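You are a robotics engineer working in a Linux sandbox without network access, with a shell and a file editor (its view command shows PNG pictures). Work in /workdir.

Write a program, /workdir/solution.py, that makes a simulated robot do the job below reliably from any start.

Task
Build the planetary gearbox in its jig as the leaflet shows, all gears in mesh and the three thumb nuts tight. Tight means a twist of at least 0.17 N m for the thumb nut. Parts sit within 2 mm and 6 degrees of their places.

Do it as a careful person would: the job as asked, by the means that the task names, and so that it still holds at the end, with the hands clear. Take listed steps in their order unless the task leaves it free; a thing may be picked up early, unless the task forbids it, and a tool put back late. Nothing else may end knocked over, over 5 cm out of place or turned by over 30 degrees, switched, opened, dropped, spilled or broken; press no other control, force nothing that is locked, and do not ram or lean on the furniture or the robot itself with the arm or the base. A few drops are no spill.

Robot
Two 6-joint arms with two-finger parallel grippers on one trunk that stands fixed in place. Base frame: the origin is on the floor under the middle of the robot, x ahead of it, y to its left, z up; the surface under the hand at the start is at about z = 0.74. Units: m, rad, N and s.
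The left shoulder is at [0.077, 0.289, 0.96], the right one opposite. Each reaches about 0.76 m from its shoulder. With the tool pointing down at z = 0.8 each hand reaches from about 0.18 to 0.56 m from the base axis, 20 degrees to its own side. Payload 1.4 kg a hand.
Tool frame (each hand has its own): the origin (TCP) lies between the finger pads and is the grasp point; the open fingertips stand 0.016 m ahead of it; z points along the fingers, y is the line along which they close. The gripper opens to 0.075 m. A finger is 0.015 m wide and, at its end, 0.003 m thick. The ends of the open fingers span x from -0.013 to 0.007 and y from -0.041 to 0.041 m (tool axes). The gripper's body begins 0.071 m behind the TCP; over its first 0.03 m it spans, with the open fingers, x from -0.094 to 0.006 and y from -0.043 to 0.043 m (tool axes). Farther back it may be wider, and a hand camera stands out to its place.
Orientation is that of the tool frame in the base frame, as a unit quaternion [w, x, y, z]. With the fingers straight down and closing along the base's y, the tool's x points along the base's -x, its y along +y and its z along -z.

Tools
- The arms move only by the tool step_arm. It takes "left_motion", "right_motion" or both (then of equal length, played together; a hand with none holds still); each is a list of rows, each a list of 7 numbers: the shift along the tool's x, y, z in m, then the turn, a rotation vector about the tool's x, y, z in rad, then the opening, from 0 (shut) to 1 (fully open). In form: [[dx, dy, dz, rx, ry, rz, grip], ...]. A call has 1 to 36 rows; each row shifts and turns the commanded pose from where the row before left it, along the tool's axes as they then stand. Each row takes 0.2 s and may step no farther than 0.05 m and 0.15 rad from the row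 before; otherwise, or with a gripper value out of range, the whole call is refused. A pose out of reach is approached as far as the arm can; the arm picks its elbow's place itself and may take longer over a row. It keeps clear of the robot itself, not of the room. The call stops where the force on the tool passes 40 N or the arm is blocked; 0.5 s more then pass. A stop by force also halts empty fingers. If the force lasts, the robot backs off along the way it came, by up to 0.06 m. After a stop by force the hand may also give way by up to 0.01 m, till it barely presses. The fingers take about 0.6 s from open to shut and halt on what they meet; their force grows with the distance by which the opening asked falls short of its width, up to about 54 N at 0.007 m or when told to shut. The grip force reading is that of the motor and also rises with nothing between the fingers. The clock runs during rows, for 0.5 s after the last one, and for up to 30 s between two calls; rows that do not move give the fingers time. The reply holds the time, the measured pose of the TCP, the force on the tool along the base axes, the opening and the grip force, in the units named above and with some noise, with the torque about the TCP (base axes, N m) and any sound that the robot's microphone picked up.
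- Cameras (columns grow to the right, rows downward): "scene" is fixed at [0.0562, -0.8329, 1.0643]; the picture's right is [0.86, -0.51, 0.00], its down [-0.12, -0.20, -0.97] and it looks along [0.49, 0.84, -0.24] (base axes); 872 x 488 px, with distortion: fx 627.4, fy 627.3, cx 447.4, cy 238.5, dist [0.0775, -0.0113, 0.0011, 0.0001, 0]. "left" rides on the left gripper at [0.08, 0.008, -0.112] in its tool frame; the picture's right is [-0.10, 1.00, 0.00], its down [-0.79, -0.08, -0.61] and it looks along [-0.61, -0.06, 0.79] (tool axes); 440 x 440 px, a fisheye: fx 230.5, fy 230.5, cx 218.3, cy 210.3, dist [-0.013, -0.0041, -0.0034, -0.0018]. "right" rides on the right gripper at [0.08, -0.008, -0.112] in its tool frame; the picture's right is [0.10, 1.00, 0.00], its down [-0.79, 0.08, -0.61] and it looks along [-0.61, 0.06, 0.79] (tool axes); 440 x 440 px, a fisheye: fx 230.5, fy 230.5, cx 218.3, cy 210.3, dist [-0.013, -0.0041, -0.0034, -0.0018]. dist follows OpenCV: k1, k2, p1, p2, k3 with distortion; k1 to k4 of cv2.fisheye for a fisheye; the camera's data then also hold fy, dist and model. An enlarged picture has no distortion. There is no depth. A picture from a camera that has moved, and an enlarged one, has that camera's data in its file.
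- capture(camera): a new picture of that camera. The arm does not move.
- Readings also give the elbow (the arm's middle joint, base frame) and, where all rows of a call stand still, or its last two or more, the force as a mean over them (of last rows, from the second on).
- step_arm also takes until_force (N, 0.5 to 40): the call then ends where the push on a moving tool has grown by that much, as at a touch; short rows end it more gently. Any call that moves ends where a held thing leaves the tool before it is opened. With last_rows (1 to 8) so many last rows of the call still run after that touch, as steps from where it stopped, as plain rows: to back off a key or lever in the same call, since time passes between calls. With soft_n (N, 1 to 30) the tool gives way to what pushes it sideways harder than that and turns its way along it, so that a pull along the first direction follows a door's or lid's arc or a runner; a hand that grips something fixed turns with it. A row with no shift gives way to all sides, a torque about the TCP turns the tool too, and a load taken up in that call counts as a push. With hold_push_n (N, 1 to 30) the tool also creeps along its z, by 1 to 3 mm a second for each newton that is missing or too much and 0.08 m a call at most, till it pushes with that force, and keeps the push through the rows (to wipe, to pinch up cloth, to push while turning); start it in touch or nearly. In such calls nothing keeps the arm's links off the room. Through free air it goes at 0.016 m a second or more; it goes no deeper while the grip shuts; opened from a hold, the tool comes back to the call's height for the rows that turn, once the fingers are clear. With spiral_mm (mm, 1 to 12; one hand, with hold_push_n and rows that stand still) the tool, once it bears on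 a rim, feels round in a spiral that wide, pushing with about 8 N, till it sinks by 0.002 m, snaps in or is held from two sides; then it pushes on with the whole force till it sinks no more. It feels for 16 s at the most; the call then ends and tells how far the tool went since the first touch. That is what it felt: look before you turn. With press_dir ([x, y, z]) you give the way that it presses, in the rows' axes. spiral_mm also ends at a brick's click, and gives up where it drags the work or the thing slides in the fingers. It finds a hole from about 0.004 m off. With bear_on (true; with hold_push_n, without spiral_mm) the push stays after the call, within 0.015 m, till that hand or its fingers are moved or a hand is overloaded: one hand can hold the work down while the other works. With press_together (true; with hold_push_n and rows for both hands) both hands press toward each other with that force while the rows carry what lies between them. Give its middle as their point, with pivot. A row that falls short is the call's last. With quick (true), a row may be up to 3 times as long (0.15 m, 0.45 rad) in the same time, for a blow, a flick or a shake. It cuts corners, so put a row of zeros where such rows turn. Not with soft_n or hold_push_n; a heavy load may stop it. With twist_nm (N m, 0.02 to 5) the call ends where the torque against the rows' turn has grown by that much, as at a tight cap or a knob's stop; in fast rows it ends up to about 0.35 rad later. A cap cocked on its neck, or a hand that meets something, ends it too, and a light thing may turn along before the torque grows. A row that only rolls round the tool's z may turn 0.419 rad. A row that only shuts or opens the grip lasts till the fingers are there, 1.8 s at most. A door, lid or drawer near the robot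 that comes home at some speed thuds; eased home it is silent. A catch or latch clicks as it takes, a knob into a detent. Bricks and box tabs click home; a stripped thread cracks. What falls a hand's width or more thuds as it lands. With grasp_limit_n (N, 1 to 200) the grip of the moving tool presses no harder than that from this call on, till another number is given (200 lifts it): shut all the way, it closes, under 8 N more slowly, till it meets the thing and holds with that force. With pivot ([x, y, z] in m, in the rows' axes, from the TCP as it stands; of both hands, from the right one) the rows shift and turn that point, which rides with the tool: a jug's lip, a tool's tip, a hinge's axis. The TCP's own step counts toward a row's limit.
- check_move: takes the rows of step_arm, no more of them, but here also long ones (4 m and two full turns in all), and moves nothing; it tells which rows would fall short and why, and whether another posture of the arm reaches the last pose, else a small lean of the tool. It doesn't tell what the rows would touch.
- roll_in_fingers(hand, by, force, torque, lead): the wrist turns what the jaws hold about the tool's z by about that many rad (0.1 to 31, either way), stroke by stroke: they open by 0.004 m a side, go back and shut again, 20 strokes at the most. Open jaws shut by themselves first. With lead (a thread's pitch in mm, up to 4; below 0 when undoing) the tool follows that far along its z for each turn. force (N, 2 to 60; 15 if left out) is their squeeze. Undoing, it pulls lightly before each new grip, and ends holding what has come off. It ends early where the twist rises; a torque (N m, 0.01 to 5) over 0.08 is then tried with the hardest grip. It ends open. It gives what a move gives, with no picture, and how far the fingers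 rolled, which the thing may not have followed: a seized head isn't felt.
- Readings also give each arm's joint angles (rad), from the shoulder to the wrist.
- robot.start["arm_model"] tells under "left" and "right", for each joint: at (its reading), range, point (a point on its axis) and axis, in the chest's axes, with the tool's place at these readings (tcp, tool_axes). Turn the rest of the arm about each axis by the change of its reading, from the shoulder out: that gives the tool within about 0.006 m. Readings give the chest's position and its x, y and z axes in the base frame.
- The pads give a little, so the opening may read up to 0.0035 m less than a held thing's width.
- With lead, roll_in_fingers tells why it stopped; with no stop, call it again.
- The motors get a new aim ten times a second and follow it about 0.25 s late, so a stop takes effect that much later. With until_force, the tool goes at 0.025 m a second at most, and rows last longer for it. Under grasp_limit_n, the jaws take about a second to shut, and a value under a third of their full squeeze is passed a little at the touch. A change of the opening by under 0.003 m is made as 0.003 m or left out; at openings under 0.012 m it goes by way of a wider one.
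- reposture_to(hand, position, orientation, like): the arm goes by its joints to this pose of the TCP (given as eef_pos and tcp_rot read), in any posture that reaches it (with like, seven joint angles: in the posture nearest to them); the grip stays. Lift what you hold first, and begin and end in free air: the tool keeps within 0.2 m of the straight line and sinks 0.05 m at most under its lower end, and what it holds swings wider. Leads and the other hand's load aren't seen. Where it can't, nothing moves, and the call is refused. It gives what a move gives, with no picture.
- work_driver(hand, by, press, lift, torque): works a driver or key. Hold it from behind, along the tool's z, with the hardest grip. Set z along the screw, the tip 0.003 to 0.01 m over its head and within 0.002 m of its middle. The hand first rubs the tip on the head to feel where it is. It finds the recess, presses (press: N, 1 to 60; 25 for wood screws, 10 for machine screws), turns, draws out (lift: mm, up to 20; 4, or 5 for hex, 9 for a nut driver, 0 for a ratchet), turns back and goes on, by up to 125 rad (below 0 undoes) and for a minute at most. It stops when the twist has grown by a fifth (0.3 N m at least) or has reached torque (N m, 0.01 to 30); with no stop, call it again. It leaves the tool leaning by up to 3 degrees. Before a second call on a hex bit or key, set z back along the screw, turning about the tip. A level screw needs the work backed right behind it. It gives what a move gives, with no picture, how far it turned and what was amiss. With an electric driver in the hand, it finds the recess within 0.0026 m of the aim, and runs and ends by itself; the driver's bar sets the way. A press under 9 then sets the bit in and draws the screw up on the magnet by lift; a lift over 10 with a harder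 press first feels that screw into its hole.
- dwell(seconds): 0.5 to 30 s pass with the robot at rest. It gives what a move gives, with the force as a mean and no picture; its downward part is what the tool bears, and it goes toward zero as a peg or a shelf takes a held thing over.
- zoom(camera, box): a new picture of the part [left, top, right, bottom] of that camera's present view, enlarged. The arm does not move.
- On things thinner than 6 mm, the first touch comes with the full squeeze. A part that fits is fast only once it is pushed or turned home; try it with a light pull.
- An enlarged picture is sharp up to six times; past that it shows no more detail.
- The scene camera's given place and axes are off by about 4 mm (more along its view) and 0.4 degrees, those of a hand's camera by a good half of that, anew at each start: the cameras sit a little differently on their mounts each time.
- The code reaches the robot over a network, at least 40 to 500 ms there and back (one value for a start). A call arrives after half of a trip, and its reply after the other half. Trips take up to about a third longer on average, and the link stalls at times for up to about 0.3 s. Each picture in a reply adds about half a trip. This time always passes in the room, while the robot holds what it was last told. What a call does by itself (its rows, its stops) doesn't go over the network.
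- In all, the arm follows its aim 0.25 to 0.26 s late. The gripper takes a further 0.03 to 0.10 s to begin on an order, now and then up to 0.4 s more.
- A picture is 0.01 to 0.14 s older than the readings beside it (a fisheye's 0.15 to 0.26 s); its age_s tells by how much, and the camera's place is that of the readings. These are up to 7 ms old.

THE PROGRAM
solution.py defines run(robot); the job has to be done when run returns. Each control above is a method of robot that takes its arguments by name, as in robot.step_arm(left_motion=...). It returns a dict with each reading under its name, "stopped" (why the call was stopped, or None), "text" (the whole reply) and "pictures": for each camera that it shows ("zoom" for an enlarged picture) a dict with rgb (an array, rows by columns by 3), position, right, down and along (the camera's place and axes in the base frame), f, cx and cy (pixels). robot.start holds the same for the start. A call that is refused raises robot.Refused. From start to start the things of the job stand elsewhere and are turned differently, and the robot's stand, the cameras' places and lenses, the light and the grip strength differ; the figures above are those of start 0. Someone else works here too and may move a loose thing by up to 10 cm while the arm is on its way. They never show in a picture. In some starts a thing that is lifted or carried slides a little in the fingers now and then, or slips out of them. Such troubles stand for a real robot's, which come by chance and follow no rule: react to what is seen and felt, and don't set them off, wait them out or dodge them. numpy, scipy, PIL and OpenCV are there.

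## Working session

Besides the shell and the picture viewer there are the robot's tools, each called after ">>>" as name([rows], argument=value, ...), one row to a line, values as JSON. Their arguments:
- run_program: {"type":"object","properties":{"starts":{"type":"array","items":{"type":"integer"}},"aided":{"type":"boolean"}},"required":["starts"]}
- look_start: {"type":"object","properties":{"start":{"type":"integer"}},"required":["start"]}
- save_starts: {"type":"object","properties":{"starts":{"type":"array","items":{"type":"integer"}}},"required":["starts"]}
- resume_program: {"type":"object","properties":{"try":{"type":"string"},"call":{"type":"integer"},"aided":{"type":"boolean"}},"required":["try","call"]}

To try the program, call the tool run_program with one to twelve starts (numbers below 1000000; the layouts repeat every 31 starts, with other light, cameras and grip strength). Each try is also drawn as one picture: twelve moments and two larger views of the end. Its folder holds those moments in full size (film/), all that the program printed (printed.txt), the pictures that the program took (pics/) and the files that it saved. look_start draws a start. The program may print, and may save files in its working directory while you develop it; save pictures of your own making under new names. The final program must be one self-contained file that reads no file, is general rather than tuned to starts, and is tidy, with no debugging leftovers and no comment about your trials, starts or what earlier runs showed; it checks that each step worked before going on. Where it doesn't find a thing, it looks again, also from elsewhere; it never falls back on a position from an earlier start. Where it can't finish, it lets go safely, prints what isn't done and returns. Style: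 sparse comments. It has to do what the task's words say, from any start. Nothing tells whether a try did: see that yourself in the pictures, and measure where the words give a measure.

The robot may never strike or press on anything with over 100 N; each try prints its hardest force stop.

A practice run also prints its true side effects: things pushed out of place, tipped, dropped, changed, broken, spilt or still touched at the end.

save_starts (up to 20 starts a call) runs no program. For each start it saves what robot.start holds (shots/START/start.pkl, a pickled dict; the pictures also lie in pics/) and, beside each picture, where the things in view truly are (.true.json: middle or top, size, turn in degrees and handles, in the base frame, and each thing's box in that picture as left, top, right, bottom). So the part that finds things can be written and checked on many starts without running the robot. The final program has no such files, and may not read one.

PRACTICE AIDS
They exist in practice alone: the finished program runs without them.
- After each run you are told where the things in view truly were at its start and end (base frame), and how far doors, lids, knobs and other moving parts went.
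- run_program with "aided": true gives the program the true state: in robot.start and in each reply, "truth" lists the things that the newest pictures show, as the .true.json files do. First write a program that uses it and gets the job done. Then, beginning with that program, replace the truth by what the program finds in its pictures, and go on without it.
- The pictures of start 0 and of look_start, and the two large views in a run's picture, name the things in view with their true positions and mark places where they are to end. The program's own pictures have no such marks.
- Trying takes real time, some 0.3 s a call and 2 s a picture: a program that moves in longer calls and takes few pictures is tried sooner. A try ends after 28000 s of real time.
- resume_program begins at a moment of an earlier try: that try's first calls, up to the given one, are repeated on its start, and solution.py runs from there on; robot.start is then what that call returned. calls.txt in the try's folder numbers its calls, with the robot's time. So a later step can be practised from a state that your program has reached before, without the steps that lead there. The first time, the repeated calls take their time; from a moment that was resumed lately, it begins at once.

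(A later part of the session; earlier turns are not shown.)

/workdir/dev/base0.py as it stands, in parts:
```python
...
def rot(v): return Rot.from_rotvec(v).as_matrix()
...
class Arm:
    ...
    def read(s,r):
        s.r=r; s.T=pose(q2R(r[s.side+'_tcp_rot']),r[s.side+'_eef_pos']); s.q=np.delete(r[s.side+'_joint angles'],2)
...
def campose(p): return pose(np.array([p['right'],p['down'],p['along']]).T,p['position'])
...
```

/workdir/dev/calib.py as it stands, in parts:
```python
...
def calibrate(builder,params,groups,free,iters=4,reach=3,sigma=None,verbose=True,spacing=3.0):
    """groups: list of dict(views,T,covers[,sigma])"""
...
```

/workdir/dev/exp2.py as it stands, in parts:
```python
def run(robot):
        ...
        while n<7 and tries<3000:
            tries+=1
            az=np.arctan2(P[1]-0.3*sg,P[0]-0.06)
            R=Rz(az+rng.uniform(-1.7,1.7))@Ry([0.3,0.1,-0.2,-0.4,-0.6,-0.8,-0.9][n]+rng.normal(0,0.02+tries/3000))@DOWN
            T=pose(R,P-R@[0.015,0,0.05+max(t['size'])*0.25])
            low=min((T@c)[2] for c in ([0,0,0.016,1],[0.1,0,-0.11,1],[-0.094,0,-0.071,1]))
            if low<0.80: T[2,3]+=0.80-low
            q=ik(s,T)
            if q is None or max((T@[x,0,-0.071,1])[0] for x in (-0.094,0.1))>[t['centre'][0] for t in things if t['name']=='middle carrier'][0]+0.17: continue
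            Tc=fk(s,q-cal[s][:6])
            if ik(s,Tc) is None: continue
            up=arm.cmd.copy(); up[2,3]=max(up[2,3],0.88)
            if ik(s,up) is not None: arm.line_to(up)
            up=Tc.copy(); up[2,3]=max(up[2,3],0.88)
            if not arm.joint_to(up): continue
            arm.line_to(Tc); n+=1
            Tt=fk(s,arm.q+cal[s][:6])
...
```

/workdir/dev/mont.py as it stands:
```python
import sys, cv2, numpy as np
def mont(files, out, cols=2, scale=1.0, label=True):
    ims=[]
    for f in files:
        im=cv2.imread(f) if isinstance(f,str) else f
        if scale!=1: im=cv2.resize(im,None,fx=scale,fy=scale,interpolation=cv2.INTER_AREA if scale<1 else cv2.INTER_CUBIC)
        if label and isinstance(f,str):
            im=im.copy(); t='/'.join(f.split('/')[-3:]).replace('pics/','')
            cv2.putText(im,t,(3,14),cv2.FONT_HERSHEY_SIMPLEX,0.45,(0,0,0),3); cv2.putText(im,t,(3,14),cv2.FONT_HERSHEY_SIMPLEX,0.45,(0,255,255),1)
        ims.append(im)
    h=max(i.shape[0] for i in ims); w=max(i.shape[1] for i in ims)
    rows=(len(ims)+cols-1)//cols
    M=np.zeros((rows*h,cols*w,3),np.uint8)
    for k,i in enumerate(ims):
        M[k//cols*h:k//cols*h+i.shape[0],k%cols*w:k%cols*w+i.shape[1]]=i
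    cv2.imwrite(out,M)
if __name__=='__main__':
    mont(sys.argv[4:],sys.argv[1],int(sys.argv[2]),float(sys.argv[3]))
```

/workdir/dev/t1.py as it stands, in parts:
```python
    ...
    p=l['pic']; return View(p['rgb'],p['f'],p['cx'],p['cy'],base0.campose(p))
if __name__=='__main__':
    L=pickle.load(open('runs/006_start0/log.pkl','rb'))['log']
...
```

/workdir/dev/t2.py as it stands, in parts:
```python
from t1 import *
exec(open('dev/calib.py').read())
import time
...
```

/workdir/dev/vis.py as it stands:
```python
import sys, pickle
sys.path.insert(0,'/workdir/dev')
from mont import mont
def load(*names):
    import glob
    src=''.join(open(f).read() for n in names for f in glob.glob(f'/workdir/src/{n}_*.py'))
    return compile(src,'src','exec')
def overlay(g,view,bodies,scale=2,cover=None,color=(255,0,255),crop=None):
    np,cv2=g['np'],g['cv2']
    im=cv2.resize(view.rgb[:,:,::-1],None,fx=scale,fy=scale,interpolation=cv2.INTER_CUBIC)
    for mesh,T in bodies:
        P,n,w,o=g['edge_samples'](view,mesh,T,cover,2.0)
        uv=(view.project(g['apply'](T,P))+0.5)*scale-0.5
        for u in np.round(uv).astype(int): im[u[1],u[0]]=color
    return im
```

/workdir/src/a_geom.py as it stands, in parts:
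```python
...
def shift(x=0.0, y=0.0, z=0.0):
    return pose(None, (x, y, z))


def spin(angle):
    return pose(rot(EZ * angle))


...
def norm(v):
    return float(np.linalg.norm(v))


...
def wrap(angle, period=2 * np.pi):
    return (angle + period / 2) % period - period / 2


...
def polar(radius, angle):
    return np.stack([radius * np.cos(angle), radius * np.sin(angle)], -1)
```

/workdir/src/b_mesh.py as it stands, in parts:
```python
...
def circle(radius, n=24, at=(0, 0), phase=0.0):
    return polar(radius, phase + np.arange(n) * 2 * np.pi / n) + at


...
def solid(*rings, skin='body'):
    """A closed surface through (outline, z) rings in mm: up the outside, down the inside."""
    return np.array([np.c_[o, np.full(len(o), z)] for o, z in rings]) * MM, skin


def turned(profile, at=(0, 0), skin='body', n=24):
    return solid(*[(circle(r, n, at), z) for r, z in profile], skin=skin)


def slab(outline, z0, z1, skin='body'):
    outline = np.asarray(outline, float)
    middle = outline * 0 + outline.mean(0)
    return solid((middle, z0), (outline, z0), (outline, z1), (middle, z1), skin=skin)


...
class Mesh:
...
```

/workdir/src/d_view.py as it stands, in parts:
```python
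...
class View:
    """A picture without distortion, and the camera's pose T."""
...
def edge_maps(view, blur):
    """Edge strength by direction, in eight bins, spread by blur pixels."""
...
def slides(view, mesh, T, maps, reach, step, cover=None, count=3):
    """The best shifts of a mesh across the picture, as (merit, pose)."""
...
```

View /workdir/dev/a.png

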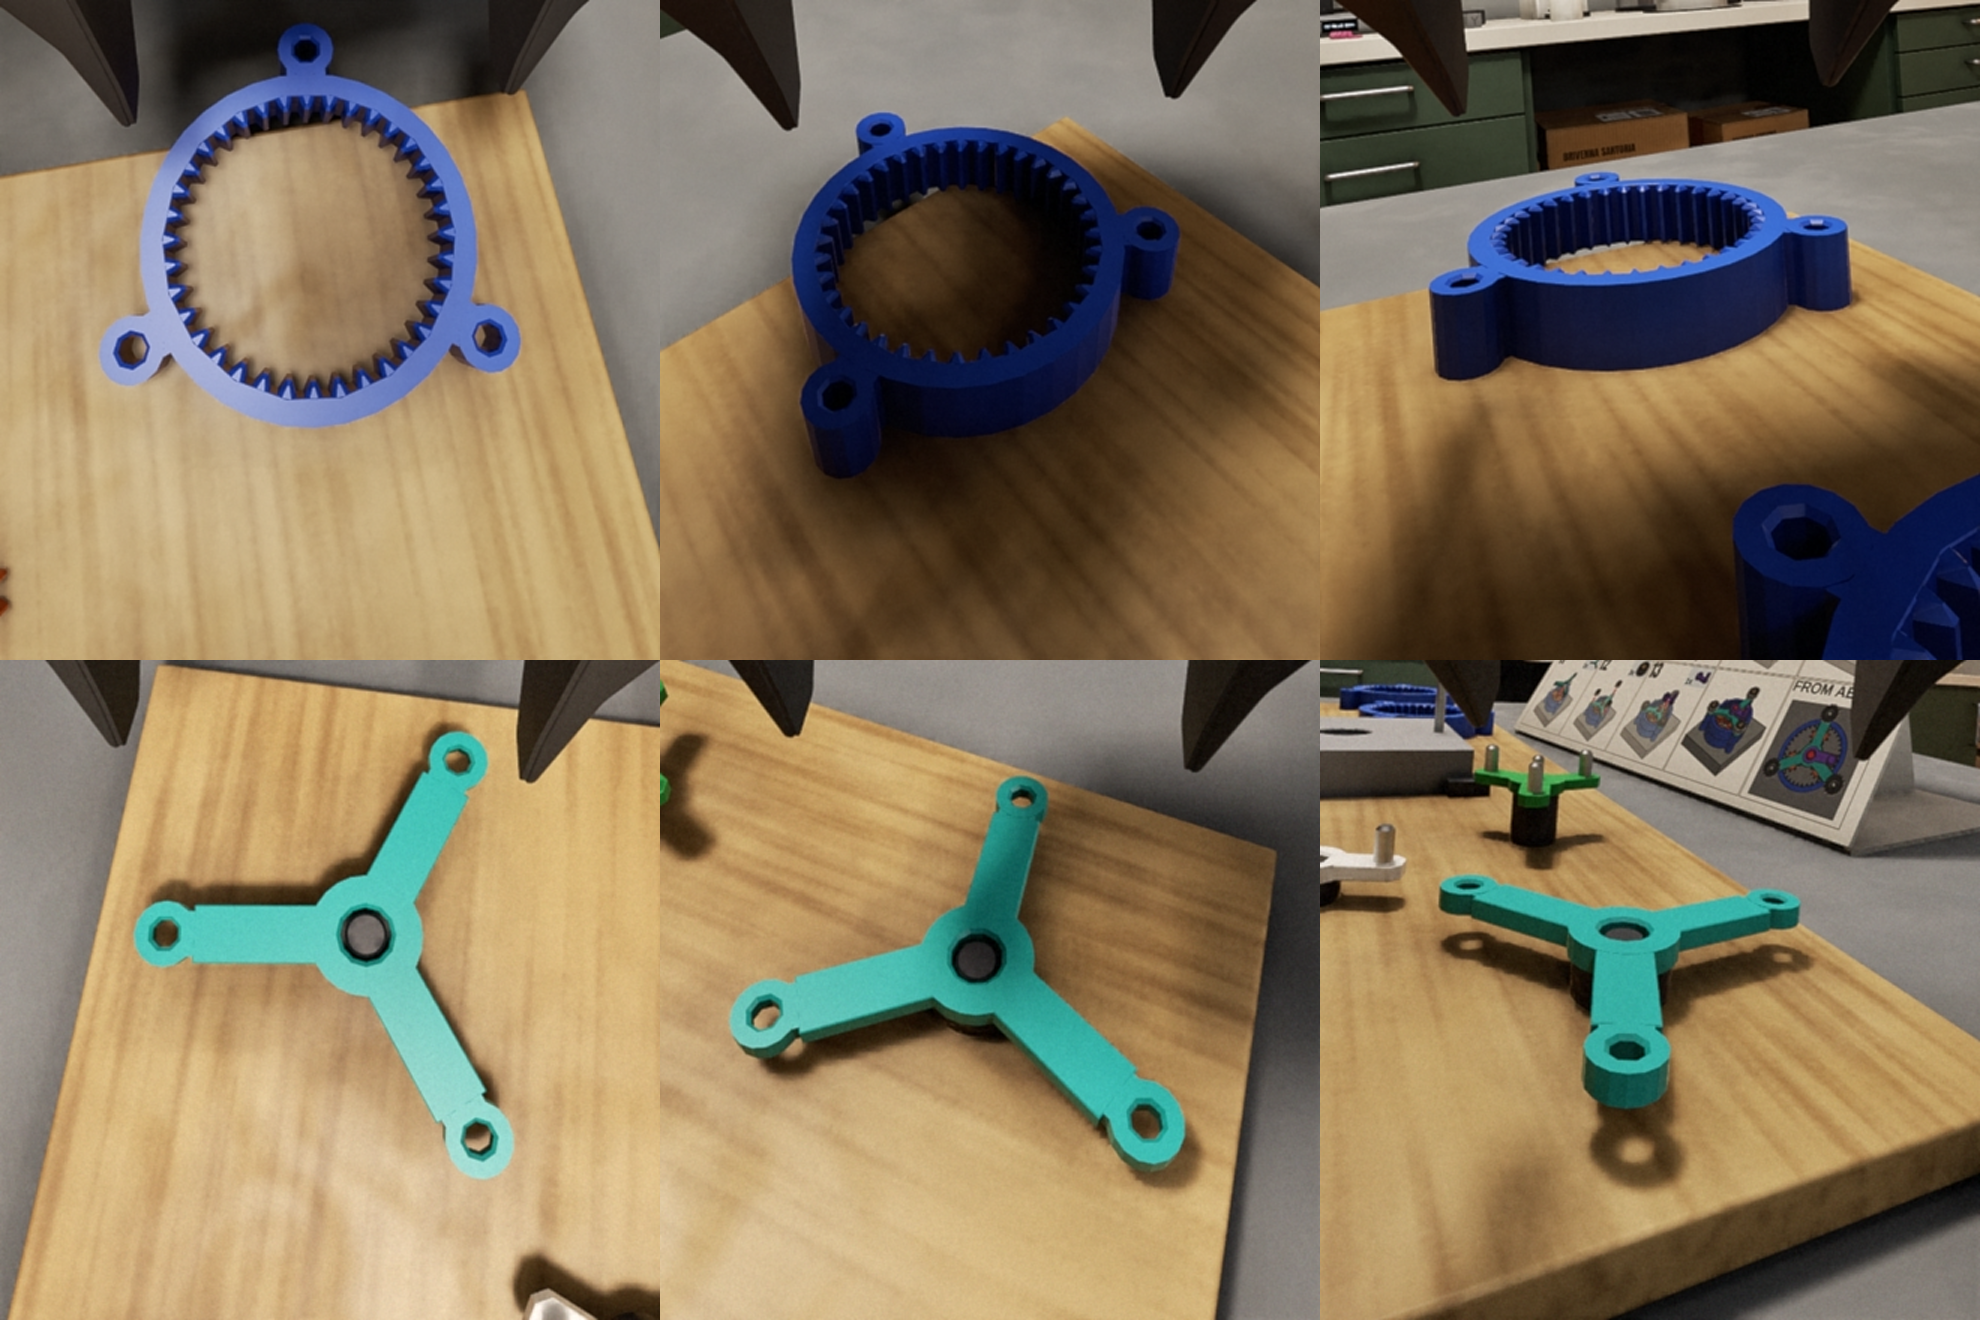

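View /workdir/dev/b.png

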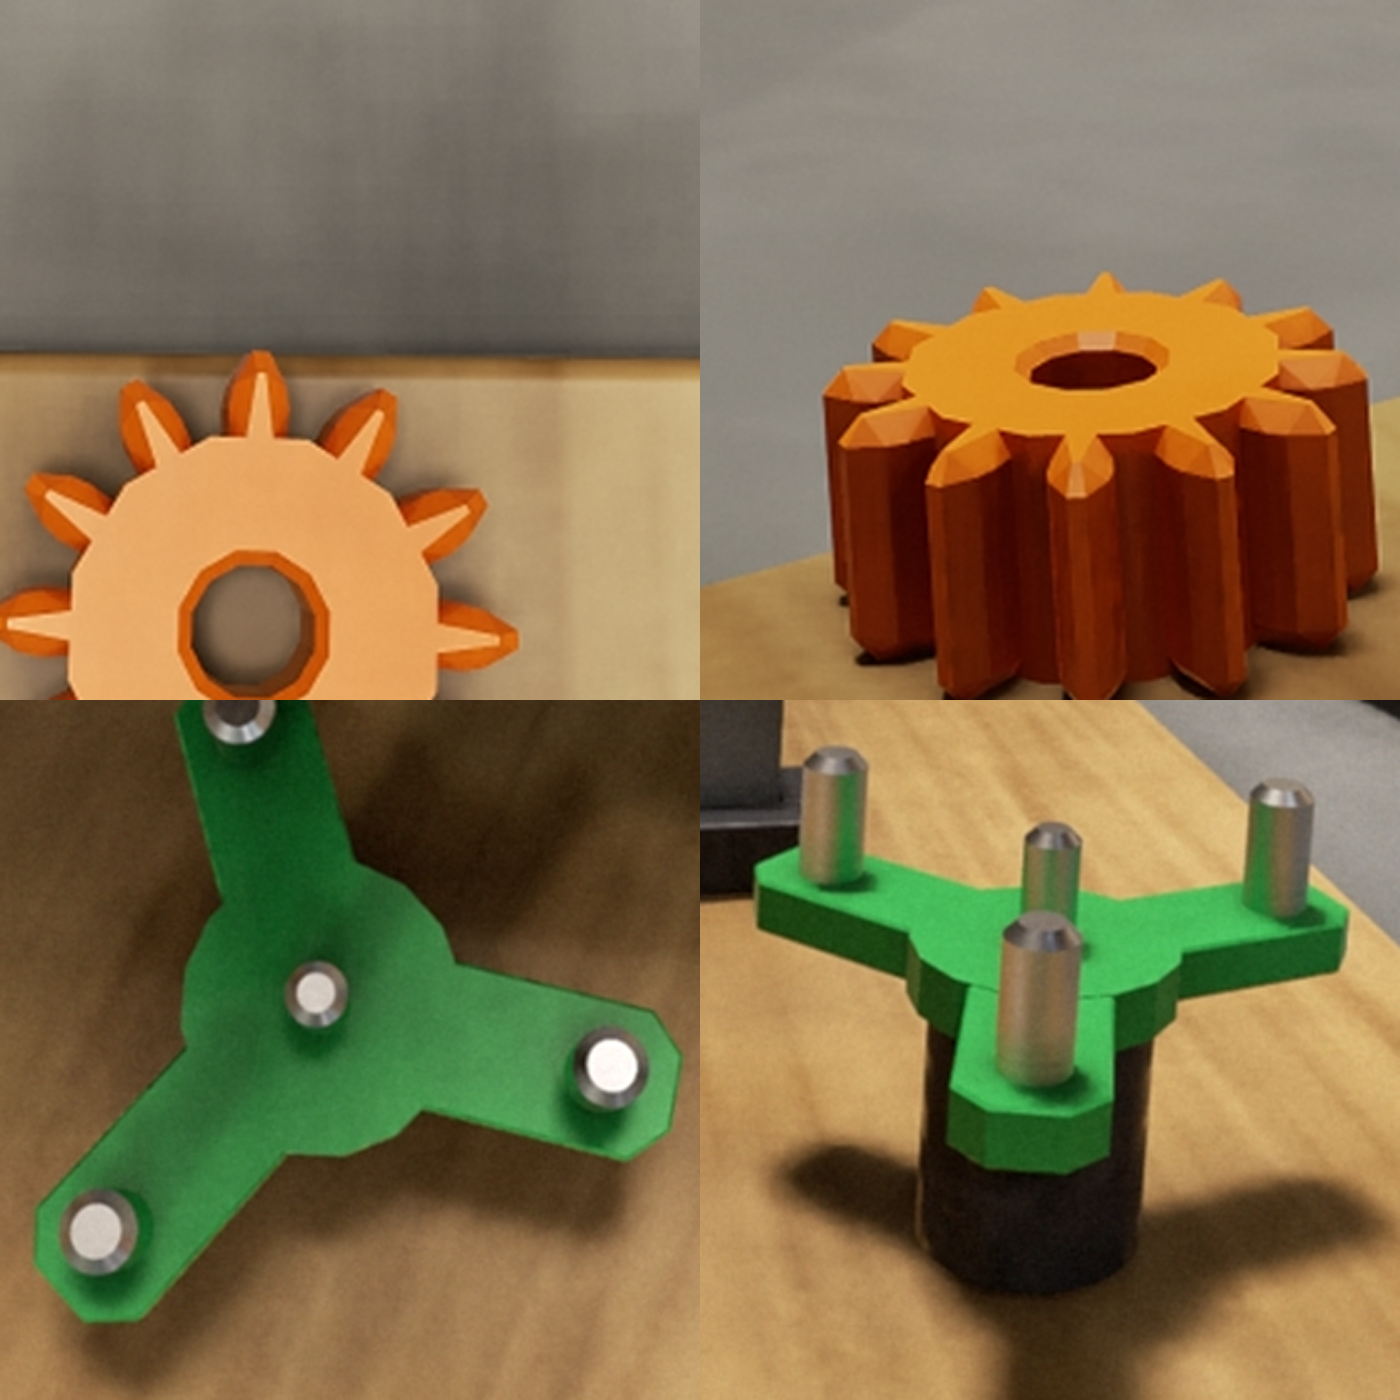

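```bash
cd /workdir && cat > dev/models.py <<'E'
def turn2(o,a): return np.asarray(o,float)@rot(EZ*a)[:2,:2].T
def mirrored(half):
    half=np.array(half,float); return np.vstack([half*(1,-1),half[::-1]])
def teeth(full,end,n,h,c,phase=0):
    out=[]
    for k in range(n):
        a,b=turn2(mirrored(full),phase+k*2*np.pi/n),turn2(mirrored(end),phase+k*2*np.pi/n); m=b*0+b.mean(0)
        out.append(solid((m,0),(b,0),(a,c),(a,h-c),(b,h),(m,h)))
    return out
def holed(outer,hole,c,z0,z1,cz=None):
    cz=c if cz is None else cz
    n=len(outer); mid=outer.mean(0); wide=mid+(hole-mid)*(1+c/np.linalg.norm(hole-mid,axis=1).min())
    return solid((wide,z0),(outer,z0),(outer,z1),(wide,z1),(hole,z1-cz),(hole,z0+cz))
def gon(apo,sides,n,at=(0,0),phase=0.0,start=0.0):
    a=start+np.arange(n)*2*np.pi/n
    return polar(apo/np.cos(wrap(a-phase,2*np.pi/sides)),a)+at
def pin(r,z0,z1,c,at=(0,0),skin='steel',cz=None): return turned([(0,z0),(r,z0),(r,z1-(cz or c)),(r-c,z1),(0,z1)],at,skin)
def gear(h=12,root=9.4,w0=1.15,r1=11.3,w1=1.45,r2=12.4,w2=1.0,tip=13.6,w3=0.4,e0=0.7,er=12.6,e3=0.2,c=1.5,bore=3.15,bc=0.65,bz=0.65):
    full=[(8.8,w0),(r1,w1),(r2,w2),(tip,w3)]; end=[(8.8,e0)]+[(r,np.interp(r,[8.8,er],[e0,e3])) for r in (r1-0.5,r2-0.7,er)]
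    return teeth(full,end,12,h,c)+[holed(circle(root,24),gon(bore,12,24),bc,0,h,bz)]
def planet(**k): return Mesh(gear(**k))
def hexagon(apo,z0,z1,c,ph,cz=None):
    o=gon(apo,6,6,phase=ph,start=ph+30*DEG); return solid((o*0,z0),(o,z0),(o,z1-(cz or c)),(o*(1-c/apo),z1),(o*0,z1))
def msun(hx=6,hz=17,hc=0.7,hcz=0.7,pr=2.5,pz=28,pc=1.0,ph=0,**k):
    return Mesh(gear(**k)+[hexagon(hx,k.get('h',12)-1,hz,hc,ph*DEG,hcz),pin(pr,hz-1,pz,pc)])
def isun(sr=6,sz=21,hx=5,hz=32,hc=0.8,hcz=0.8,ph=0,**k):
    return Mesh(gear(**k)+[hexagon(hx,sz-1,hz,hc,ph*DEG,hcz),pin(sr,k.get('h',12)-1,sz,0.3,skin='body')])
def arms(w0,w1,r1,w2,r2,t,R,pr,pz,pc,pcz):
    S=[]
    for k in range(3):
        S+=[slab(turn2(mirrored([(8.5,w0),(r1,w1),(r2,w2)]),k*120*DEG),0,t),pin(pr,t-1,pz,pc,polar(R,k*120*DEG),cz=pcz)]
    return S
def ocar(w0=5.5,w1=5.5,r1=26.5,w2=2.5,r2=29.5,t=5,R=24,pr=3,pz=16,pc=1,pcz=1,hub=11,cr=2.5,cz=15,sr=6,sz=-20):
    return Mesh(arms(w0,w1,r1,w2,r2,t,R,pr,pz,pc,pcz)+[slab(circle(hub,20),0,t),pin(cr,t-1,cz,pc),turned([(0,sz),(sr-1,sz),(sr,sz+1),(sr,1),(0,1)])])
def mcar(w0=5.5,w1=5.5,r1=26.5,w2=2.5,r2=29.5,t=5,R=24,pr=3,pz=16,pc=1,pcz=1,hub=11,hx=6.2,hc=0.8,hcz=0.8,ph=0):
    return Mesh(arms(w0,w1,r1,w2,r2,t,R,pr,pz,pc,pcz)+[holed(circle(hub,24),gon(hx,6,24,phase=ph*DEG),hc,0,t,hcz)])
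def ring(h=19,out=44,root=38.6,tip=34.4,w0=2.2,w1=0.7,er=35.5,e0=1.2,e1=0.2,c=1.5,lug=8,R=52,hole=3.3,hc=0.9,hcz=0.9,neck=5,ph=0):
    S=teeth([(tip,w1),(39,w0)],[(er,e1),(39,e0)],36,h,c,ph*DEG)
    o,i=circle(out,36,phase=(5+ph)*DEG),circle(root,36,phase=(5+ph)*DEG)
    S.append(solid((i,0),(o,0),(o,h),(i,h)))
    for k in range(3):
        at=polar(R,k*120*DEG); a=k*120*DEG
        S+=[holed(circle(lug,16,at,a),gon(hole,8,16,at,a,a),hc,0,h,hcz),box(42,47,-neck,neck,0,h,turn=a)]
    return Mesh(S)
def spider(h=6,hub=14,bore=6.3,bc=0.9,lug=8,R=52,hole=3.3,hc=0.9,hcz=0.9,w=7,r1=44.5,neck=5):
    S=[holed(circle(hub,24),gon(bore,12,24),bc,0,h)]
    for k in range(3):
        at=polar(R,k*120*DEG); a=k*120*DEG
        S+=[holed(circle(lug,16,at,a),gon(hole,8,16,at,a,a),hc,0,h,hcz),box(42,47,-neck,neck,0,h,turn=a),box(10,r1,-w,w,0,h,turn=a)]
    return Mesh(S)
def crank(hub=10.5,hh=10,hx=5.2,hc=0.8,hcz=0.8,w=6,t=7,R=29,hr=6,hz=29,pc=1.8,pcz=1.8,r1=31,r2=35.5,w2=2.5,ph=0):
    return Mesh([holed(circle(hub,24),gon(hx,6,24,phase=ph*DEG),hc,0,hh,hcz),slab(mirrored([(8,w),(r1,w),(r2,w2)]),0,t),pin(hr,t-1,hz,pc,(R,0),'body',pcz)])
def bearing(R=14,h=8,c=0.5,r=6,s0=7.9,s1=12.2):
    return Mesh([turned([(s1,0),(R-c,0),(R,c),(R,h-c),(R-c,h),(s1,h)],skin='steel',n=36),turned([(r+c,0),(s0,0),(s0,h),(r+c,h),(r,h-c),(r,c)],skin='steel',n=36),
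      turned([(s0-0.2,0.2),(s1+0.2,0.2),(s1+0.2,h-0.2),(s0-0.2,h-0.2)],n=36)])
def nut(R=12.5,v=11.6,h=14,z0=4,cr=7.5,br=4.1,r=3.1,c=0.6):
    o=circle(1,64)*np.tile([R,(R+2*v)/3,v,(R+2*v)/3],16)[:,None]; i=circle(br-0.1,64)
    return Mesh([solid((i,z0),(o,z0),(o,h-c),(o*(1-c/R),h),(i,h)),turned([(br-0.1,0),(cr,0),(cr,z0+1),(br-0.1,z0+1)]),turned([(r+0.4,-0.05),(br,-0.05),(br,h+0.05),(r+0.4,h+0.05),(r,h-0.4),(r,0.4)],skin='brass')])
E
cat > dev/t5.py <<'E'
from vis import *
exec(load('a','b','d'))
exec(open('dev/calib.py').read()); exec(open('dev/models.py').read())
import base0, inspect, json, os
LL=[l for s in (0,2) for l in pickle.load(open(f'runs/007_start{s}/log.pkl','rb'))['log'] if l['side']!='scene']
CFG={'planet gear':(planet,30,['h']),'middle sun gear':(msun,60,['pz','ph']),'input sun gear':(isun,60,['hz','ph']),'output carrier':(ocar,120,['R']),'middle carrier':(mcar,120,['R','ph']),
 'ring gear':(ring,120,['R','ph']),'gearbox spider':(spider,120,['R']),'hand crank':(crank,360,['hz','ph']),'output bearing':(bearing,10,['R']),'thumb nut':(nut,22.5,['h'])}
def defaults(b):
    p={k:v.default for k,v in inspect.signature(b).parameters.items() if v.default is not inspect._empty}
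    if b in (planet,msun,isun): p.update(defaults(gear))
    return p
def do(name,over={},fixed=[],show=8):
    b,per,fix=CFG[name]; p=defaults(b); p.update(over); m=b(**p); G=[]
    for l in LL:
        t=l['tag']
        if t['name']!=name or t['tilt']>3: continue
        pic=l['pic']; v=View(pic['rgb'],pic['f'],pic['cx'],pic['cy'],l['corr']@base0.campose(pic)); maps=edge_maps(v,3)
        C=[]
        for a in np.arange(0,per,min(6,per/3)):
            T=shift(*t['centre'])@spin(a*DEG); T=T@shift(*-m.middle*([1,1,1] if name=='hand crank' else [0,0,1]))
            C+=slides(v,m,T,maps,120,3,count=1)
        C.sort(key=lambda c:-c[0])
        if not C: continue
        f=max([fit([v],m,c[1],[0.005]*3+[0.01,0.01,0.2],(14,10,6,3)) for c in C[:4]],key=lambda f:f.score)
        G.append(dict(views=[v],T=f.T,score=f.score,sigma=[0.005]*3+[0.01,0.01,0.1]))
    free=[k for k in p if k not in fix+fixed]
    print(name,np.round([g['score'] for g in G],2))
    p=calibrate(b,p,G,free,6,6,verbose=False)
    sc=np.array([g['fit'].score for g in G]); G=[g for g in G if g['fit'].score>0.6*sc.max()]
    p=calibrate(b,p,G,free,6,3); p=calibrate(b,p,G,free,4,2)
    print(np.round([g['fit'].score for g in G],2))
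    m=b(**p)
    return p,[overlay(globals(),g['views'][0],[(m,g['T'])],2,color=(255,255,255) if name not in('middle carrier',) else (255,0,255))[::-1,::-1] for g in G]
if __name__=='__main__':
    ims=[]
    for n,o in (('planet gear',{}),('middle sun gear',{'ph':0}),('middle sun gear',{'ph':15}),('input sun gear',{'ph':0}),('input sun gear',{'ph':15})):
        p,im=do(n,o); ims+=[im[2][140:740,140:740]]
    mont(ims,'dev/a.png',3,1)
E
time python3 dev/t5.py
```

```text
planet gear [0.69 0.62 0.45 0.49 0.53 0.59 0.53 0.71 0.64 0.44 0.59 0.52 0.52 0.52
 0.69 0.56 0.51 0.47 0.49 0.49 0.51]
score 0.665 root=9.54(0.01) w0=1.38(0.01) r1=10.74(0.03) w1=1.60(0.00) r2=11.95(0.03) w2=1.36(0.01) tip=13.59(0.01) w3=0.48(0.00) e0=0.80(0.01) er=12.53(0.01) e3=0.25(0.00) c=1.21(0.00) bore=3.11(0.01) bc=0.69(0.01) bz=0.72(0.01)
score 0.668 root=9.58(0.01) w0=1.38(0.01) r1=10.79(0.04) w1=1.61(0.00) r2=12.01(0.03) w2=1.36(0.01) tip=13.65(0.01) w3=0.47(0.00) e0=0.80(0.01) er=12.57(0.01) e3=0.24(0.00) c=1.21(0.00) bore=3.12(0.01) bc=0.71(0.01) bz=0.72(0.01)
[0.79 0.76 0.6  0.62 0.63 0.68 0.64 0.78 0.76 0.6  0.71 0.64 0.64 0.64
 0.77 0.7  0.67 0.58 0.58 0.62 0.62]
middle sun gear [0.63 0.49 0.4  0.44 0.5  0.5  0.45]
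score 0.682 hx=6.02(0.01) hz=17.95(0.02) hc=0.81(0.01) hcz=0.84(0.02) pr=2.51(0.01) pc=1.01(0.01) h=13.07(0.01) root=9.58(0.01) w0=1.39(0.02) r1=10.81(0.06) w1=1.61(0.01) r2=12.00(0.05) w2=1.37(0.02) tip=13.67(0.01) w3=0.47(0.01) e0=0.82(0.01) er=12.58(0.02) e3=0.22(0.01) c=1.22(0.01) bore=3.15(1.41) bc=0.65(1.41) bz=0.65(1.41)
score 0.683 hx=6.02(0.01) hz=17.92(0.02) hc=0.81(0.01) hcz=0.83(0.02) pr=2.52(0.01) pc=1.01(0.01) h=13.03(0.01) root=9.60(0.01) w0=1.40(0.02) r1=10.82(0.06) w1=1.61(0.01) r2=12.04(0.05) w2=1.37(0.02) tip=13.69(0.01) w3=0.46(0.01) e0=0.81(0.01) er=12.61(0.02) e3=0.23(0.01) c=1.21(0.01) bore=3.15(1.41) bc=0.65(1.41) bz=0.65(1.41)
[0.77 0.73 0.6  0.62 0.7  0.7  0.65]
middle sun gear [0.56 0.46 0.37 0.39 0.45 0.47 0.43]
score 0.631 hx=5.75(0.02) hz=18.00(0.02) hc=0.24(0.02) hcz=1.90(0.28) pr=2.52(0.01) pc=1.01(0.01) h=13.07(0.01) root=9.59(0.01) w0=1.39(0.02) r1=10.82(0.06) w1=1.61(0.01) r2=12.01(0.05) w2=1.37(0.02) tip=13.67(0.01) w3=0.47(0.01) e0=0.82(0.01) er=12.59(0.02) e3=0.23(0.01) c=1.22(0.01) bore=3.15(1.41) bc=0.65(1.41) bz=0.65(1.41)
score 0.636 hx=5.85(0.02) hz=18.01(0.02) hc=0.31(0.02) hcz=2.09(0.31) pr=2.52(0.01) pc=1.02(0.01) h=13.03(0.01) root=9.60(0.01) w0=1.40(0.02) r1=10.83(0.06) w1=1.61(0.01) r2=12.05(0.05) w2=1.37(0.02) tip=13.69(0.01) w3=0.46(0.01) e0=0.81(0.01) er=12.61(0.02) e3=0.23(0.01) c=1.21(0.01) bore=3.15(1.41) bc=0.65(1.41) bz=0.65(1.41)
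[0.69 0.69 0.56 0.59 0.66 0.66 0.59]
input sun gear [0.53 0.4  0.33 0.32 0.41 0.38 0.4 ]
score 0.519 sr=5.79(0.01) sz=20.68(0.02) hx=4.74(0.01) hc=0.94(0.01) hcz=1.18(0.03) h=12.64(0.02) root=9.15(0.01) w0=1.36(0.01) r1=10.56(0.06) w1=1.54(0.01) r2=11.47(0.11) w2=1.30(0.05) tip=13.03(0.01) w3=0.45(0.01) e0=0.70(0.01) er=12.02(0.02) e3=0.24(0.01) c=1.19(0.01) bore=3.15(1.41) bc=0.65(1.41) bz=0.65(1.41)
score 0.521 sr=5.82(0.01) sz=20.67(0.02) hx=4.76(0.01) hc=0.93(0.01) hcz=1.18(0.03) h=12.61(0.02) root=9.17(0.01) w0=1.36(0.01) r1=10.38(0.08) w1=1.54(0.01) r2=11.42(0.07) w2=1.32(0.03) tip=13.05(0.01) w3=0.44(0.01) e0=0.70(0.01) er=12.02(0.03) e3=0.24(0.01) c=1.18(0.01) bore=3.15(1.41) bc=0.65(1.41) bz=0.65(1.41)
[0.7  0.56 0.44 0.51 0.43 0.49]
input sun gear [0.54 0.39 0.32 0.34 0.38 0.36 0.36]
score 0.505 sr=6.26(0.01) sz=22.09(0.02) hx=5.35(0.01) hc=-0.01(0.02) hcz=0.47(0.36) h=13.48(0.01) root=9.83(0.01) w0=1.33(0.05) r1=11.07(0.09) w1=1.65(0.01) r2=12.22(0.07) w2=1.43(0.03) tip=13.99(0.01) w3=0.47(0.01) e0=0.86(0.02) er=12.93(0.02) e3=0.24(0.01) c=1.29(0.01) bore=3.15(1.41) bc=0.65(1.41) bz=0.65(1.41)
score 0.512 sr=6.33(0.01) sz=22.14(0.02) hx=5.30(0.01) hc=-0.13(0.02) hcz=1.29(0.36) h=13.47(0.02) root=9.87(0.01) w0=1.33(0.05) r1=11.07(0.11) w1=1.65(0.01) r2=12.23(0.07) w2=1.45(0.03) tip=14.05(0.01) w3=0.47(0.01) e0=0.87(0.02) er=12.96(0.03) e3=0.26(0.01) c=1.28(0.01) bore=3.15(1.41) bc=0.65(1.41) bz=0.65(1.41)
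[0.64 0.51 0.46 0.46 0.54 0.47 0.5 ]
real	0m34.966s
user	0m58.241s
sys	0m2.719s
```

View /workdir/dev/a.png

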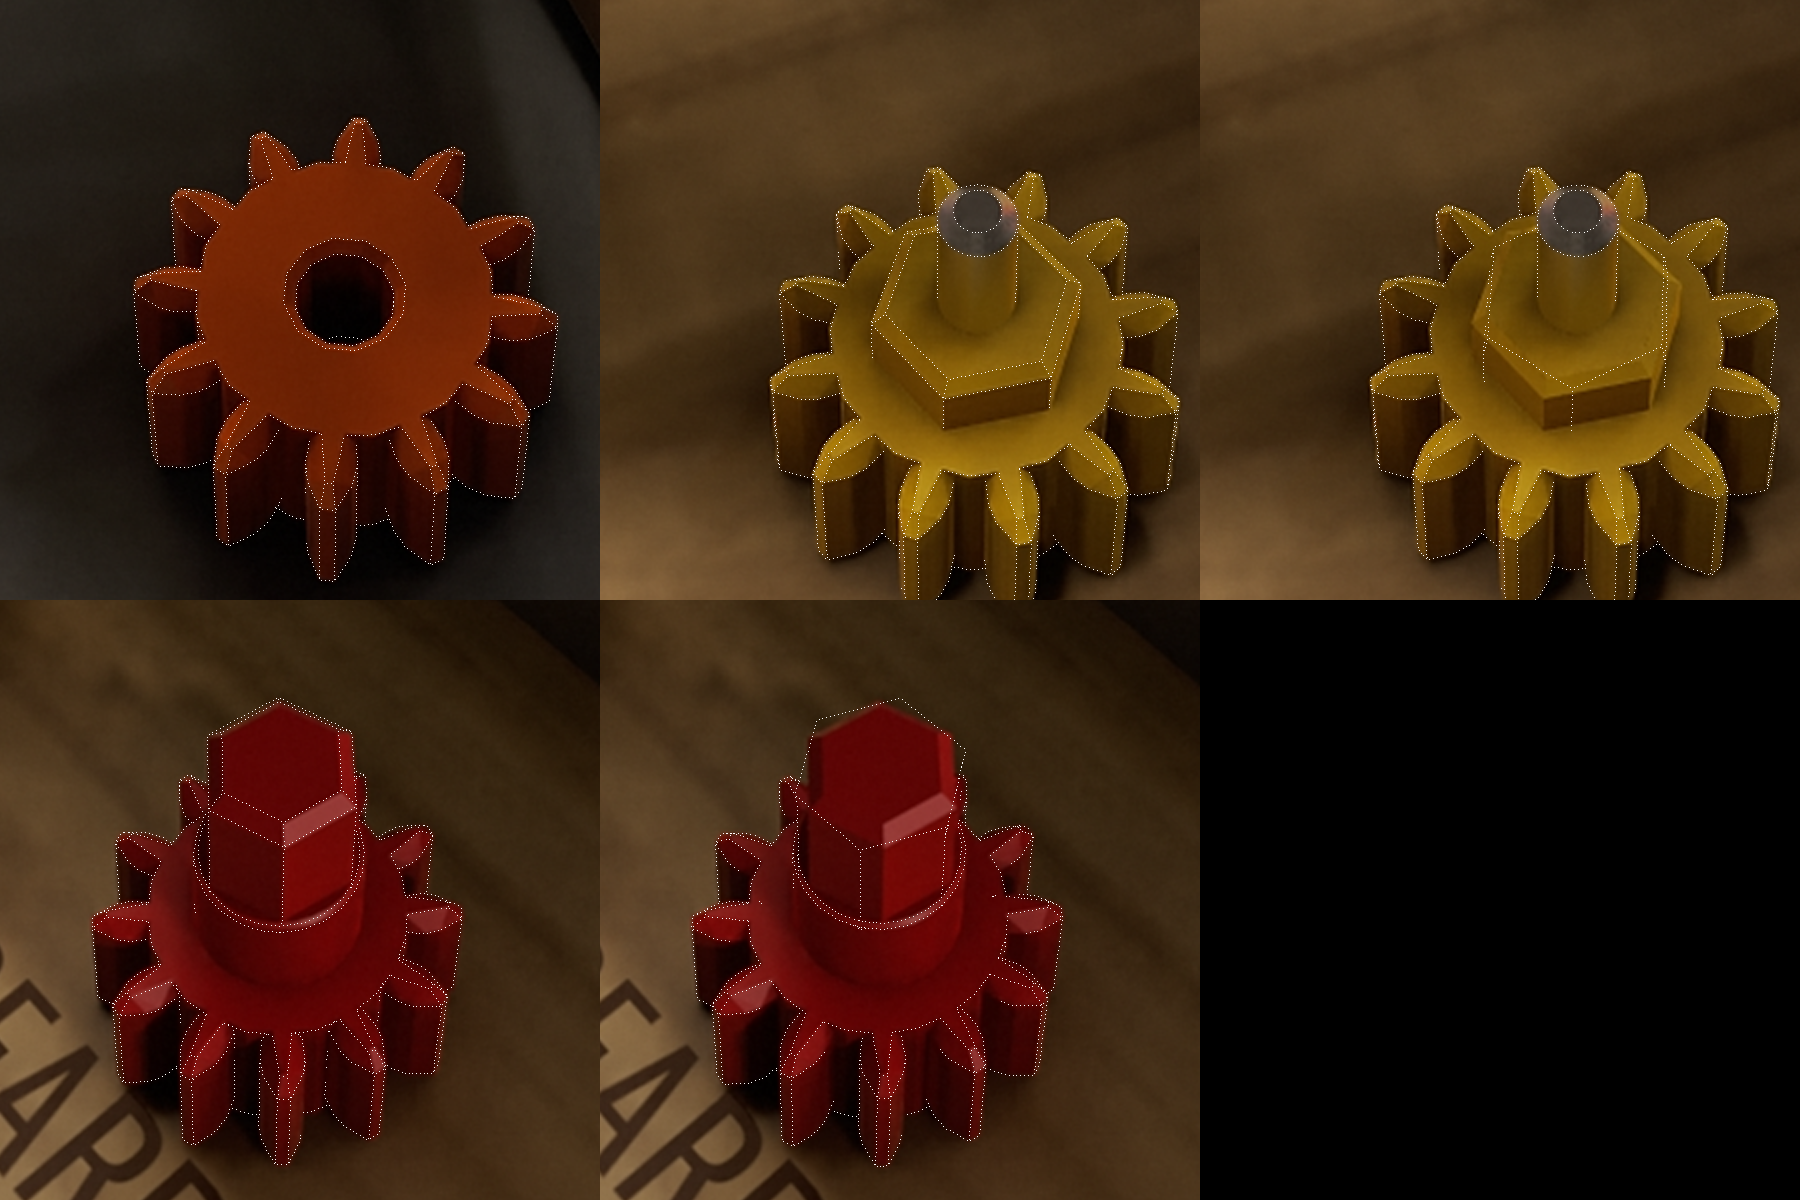

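```bash
cd /workdir && export OMP_NUM_THREADS=1 OPENBLAS_NUM_THREADS=1 && sed -i 's/^def gear(.*/def gear(h=12,root=9.54,w0=1.38,r1=10.75,w1=1.6,r2=11.96,w2=1.36,tip=13.6,w3=0.47,e0=0.8,er=12.53,e3=0.24,c=1.2,bore=3.11,bc=0.7,bz=0.7):/' dev/models.py && cat > dev/t6.py <<'E'
from t5 import *
CFG['input sun gear']=(isun,60,list(defaults(gear))+['ph'])
ims=[]
for n,o in (('input sun gear',dict(h=13,sz=21.5)),('output carrier',{}),('middle carrier',{'ph':0}),('middle carrier',{'ph':30}),('ring gear',{'ph':0}),('ring gear',{'ph':5}),('gearbox spider',{}),('hand crank',{'ph':0}),('hand crank',{'ph':30}),('output bearing',{}),('thumb nut',{})):
    p,im=do(n,o); ims+=[im[min(len(im)-1,2 if n!='output carrier' else 8)][100:780,100:780]]
mont(ims[1:],'dev/a.png',3,1)
E
python3 dev/t6.py | sed 's/([0-9.]*)//g' | awk 'NR%4!=2'
```

```text
input sun gear [0.66 0.53 0.48 0.47 0.55 0.48 0.51]
score 0.570 sr=6.15 sz=21.43 hx=4.98 hz=31.91 hc=0.97 hcz=1.07
[0.71 0.58 0.53 0.52 0.6  0.51 0.55]
output carrier [0.45 0.42 0.37 0.42 0.4  0.36 0.37 0.34 0.38 0.42 0.33 0.34 0.35 0.38]
score 0.643 w0=5.96 w1=6.00 r1=27.49 w2=2.98 r2=30.47 t=4.41 pr=3.00 pz=16.20 pc=1.10 pcz=1.24 hub=12.03 cr=2.53 cz=14.75 sr=5.67 sz=-21.34
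[0.66 0.58 0.54 0.68 0.59 0.68 0.65 0.72 0.74 0.64 0.63 0.59 0.67 0.62]
middle carrier [0.28 0.31 0.34 0.31 0.35 0.41 0.38 0.3  0.32 0.36 0.37 0.39 0.37 0.36]
score 0.698 w0=6.05 w1=6.06 r1=27.52 w2=3.03 r2=30.53 t=4.45 pr=2.98 pz=16.22 pc=1.08 pcz=1.22 hub=12.11 hx=6.17 hc=-0.08 hcz=0.75
[0.83 0.78 0.77 0.68 0.61 0.62 0.6  0.83 0.73 0.76 0.68 0.64 0.62 0.64]
middle carrier [0.26 0.27 0.31 0.29 0.3  0.34 0.35 0.24 0.3  0.31 0.32 0.33 0.32 0.35]
score 0.632 w0=6.06 w1=6.06 r1=27.52 w2=3.02 r2=30.53 t=4.49 pr=2.98 pz=16.21 pc=1.08 pcz=1.21 hub=12.10 hx=5.59 hc=0.39 hcz=0.58
[0.69 0.67 0.69 0.65 0.57 0.57 0.59 0.7  0.64 0.68 0.64 0.6  0.57 0.6 ]
ring gear [0.37 0.45 0.6  0.16 0.55 0.43 0.6  0.51 0.51 0.43 0.41 0.49 0.54 0.55
score 0.527 h=19.36 out=44.65 root=38.49 tip=34.26 w0=1.82 w1=0.23 er=35.66 e0=0.72 e1=0.89 c=1.37 lug=8.06 hole=3.96 hc=-0.06 hcz=-0.04 neck=5.66
score 0.567 h=19.34 out=44.59 root=38.45 tip=34.36 w0=2.07 w1=0.72 er=35.80 e0=0.73 e1=0.80 c=1.46 lug=8.04 hole=4.09 hc=-0.05 hcz=-0.14 neck=5.64
[0.55 0.55 0.65 0.59 0.51 0.63 0.65 0.65 0.49 0.46 0.57 0.58 0.59 0.62
ring gear [0.34 0.36 0.49 0.16 0.46 0.33 0.5  0.42 0.42 0.34 0.31 0.4  0.47 0.48
 0.39 0.39 0.37 0.3  0.32 0.47 0.48]
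score 0.430 h=19.17 out=44.44 root=38.30 tip=34.14 w0=1.00 w1=0.15 er=34.72 e0=0.86 e1=0.86 c=2.10 lug=7.69 hole=4.15 hc=2.16 hcz=-0.41 neck=5.36
[0.39 0.4  0.47 0.45 0.35 0.49 0.51 0.53 0.37 0.31 0.41 0.41 0.47 0.49
 0.46 0.38 0.35 0.34 0.46 0.47]
gearbox spider [0.63 0.54 0.68 0.32 0.28 0.29 0.61 0.68 0.64 0.67 0.68 0.68 0.61 0.65]
score 0.706 h=5.48 hub=14.63 bore=6.20 bc=0.27 lug=8.04 hole=3.36 hc=0.17 hcz=4.67 w=6.98 r1=44.49 neck=5.62
[0.77 0.64 0.76 0.69 0.65 0.65 0.79 0.75 0.73 0.71 0.7  0.67 0.68]
hand crank [0.45 0.39 0.38 0.39 0.44 0.48 0.5  0.52 0.52 0.52 0.38 0.48 0.44 0.52]
score 0.537 hub=10.45 hh=10.02 hx=5.74 hc=0.03 hcz=-0.16 w=6.51 t=6.42 R=29.02 hr=6.23 pc=1.75 pcz=1.89 r1=32.13 r2=36.04 w2=3.18
[0.47 0.56 0.5  0.58 0.62 0.41 0.49 0.59 0.54 0.62]
hand crank [0.6  0.45 0.54 0.5  0.54 0.61 0.57 0.61 0.61 0.56 0.49 0.58 0.54 0.61]
score 0.684 hub=10.48 hh=10.04 hx=6.02 hc=-0.00 hcz=-0.05 w=6.52 t=6.41 R=29.02 hr=6.28 pc=1.77 pcz=1.88 r1=32.10 r2=36.08 w2=3.07
[0.78 0.58 0.64 0.65 0.59 0.75 0.7  0.85 0.78 0.68 0.57 0.66 0.63 0.71]
output bearing [0.77 0.53 0.65 0.56 0.62 0.56 0.58 0.74 0.01 0.01 0.02 0.03 0.09 0.17]
score 0.684 h=8.32 c=-0.02 r=6.79 s0=8.39 s1=12.54
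[0.89 0.52 0.77 0.59 0.68 0.56 0.63 0.83]
thumb nut [0.34 0.3  0.28 0.29 0.32 0.32 0.29]
score 0.457 R=12.76 v=12.43 z0=3.88 cr=7.96 br=4.38 r=3.98 c=0.00
[0.47 0.41 0.46 0.44 0.46 0.49 0.46]
```

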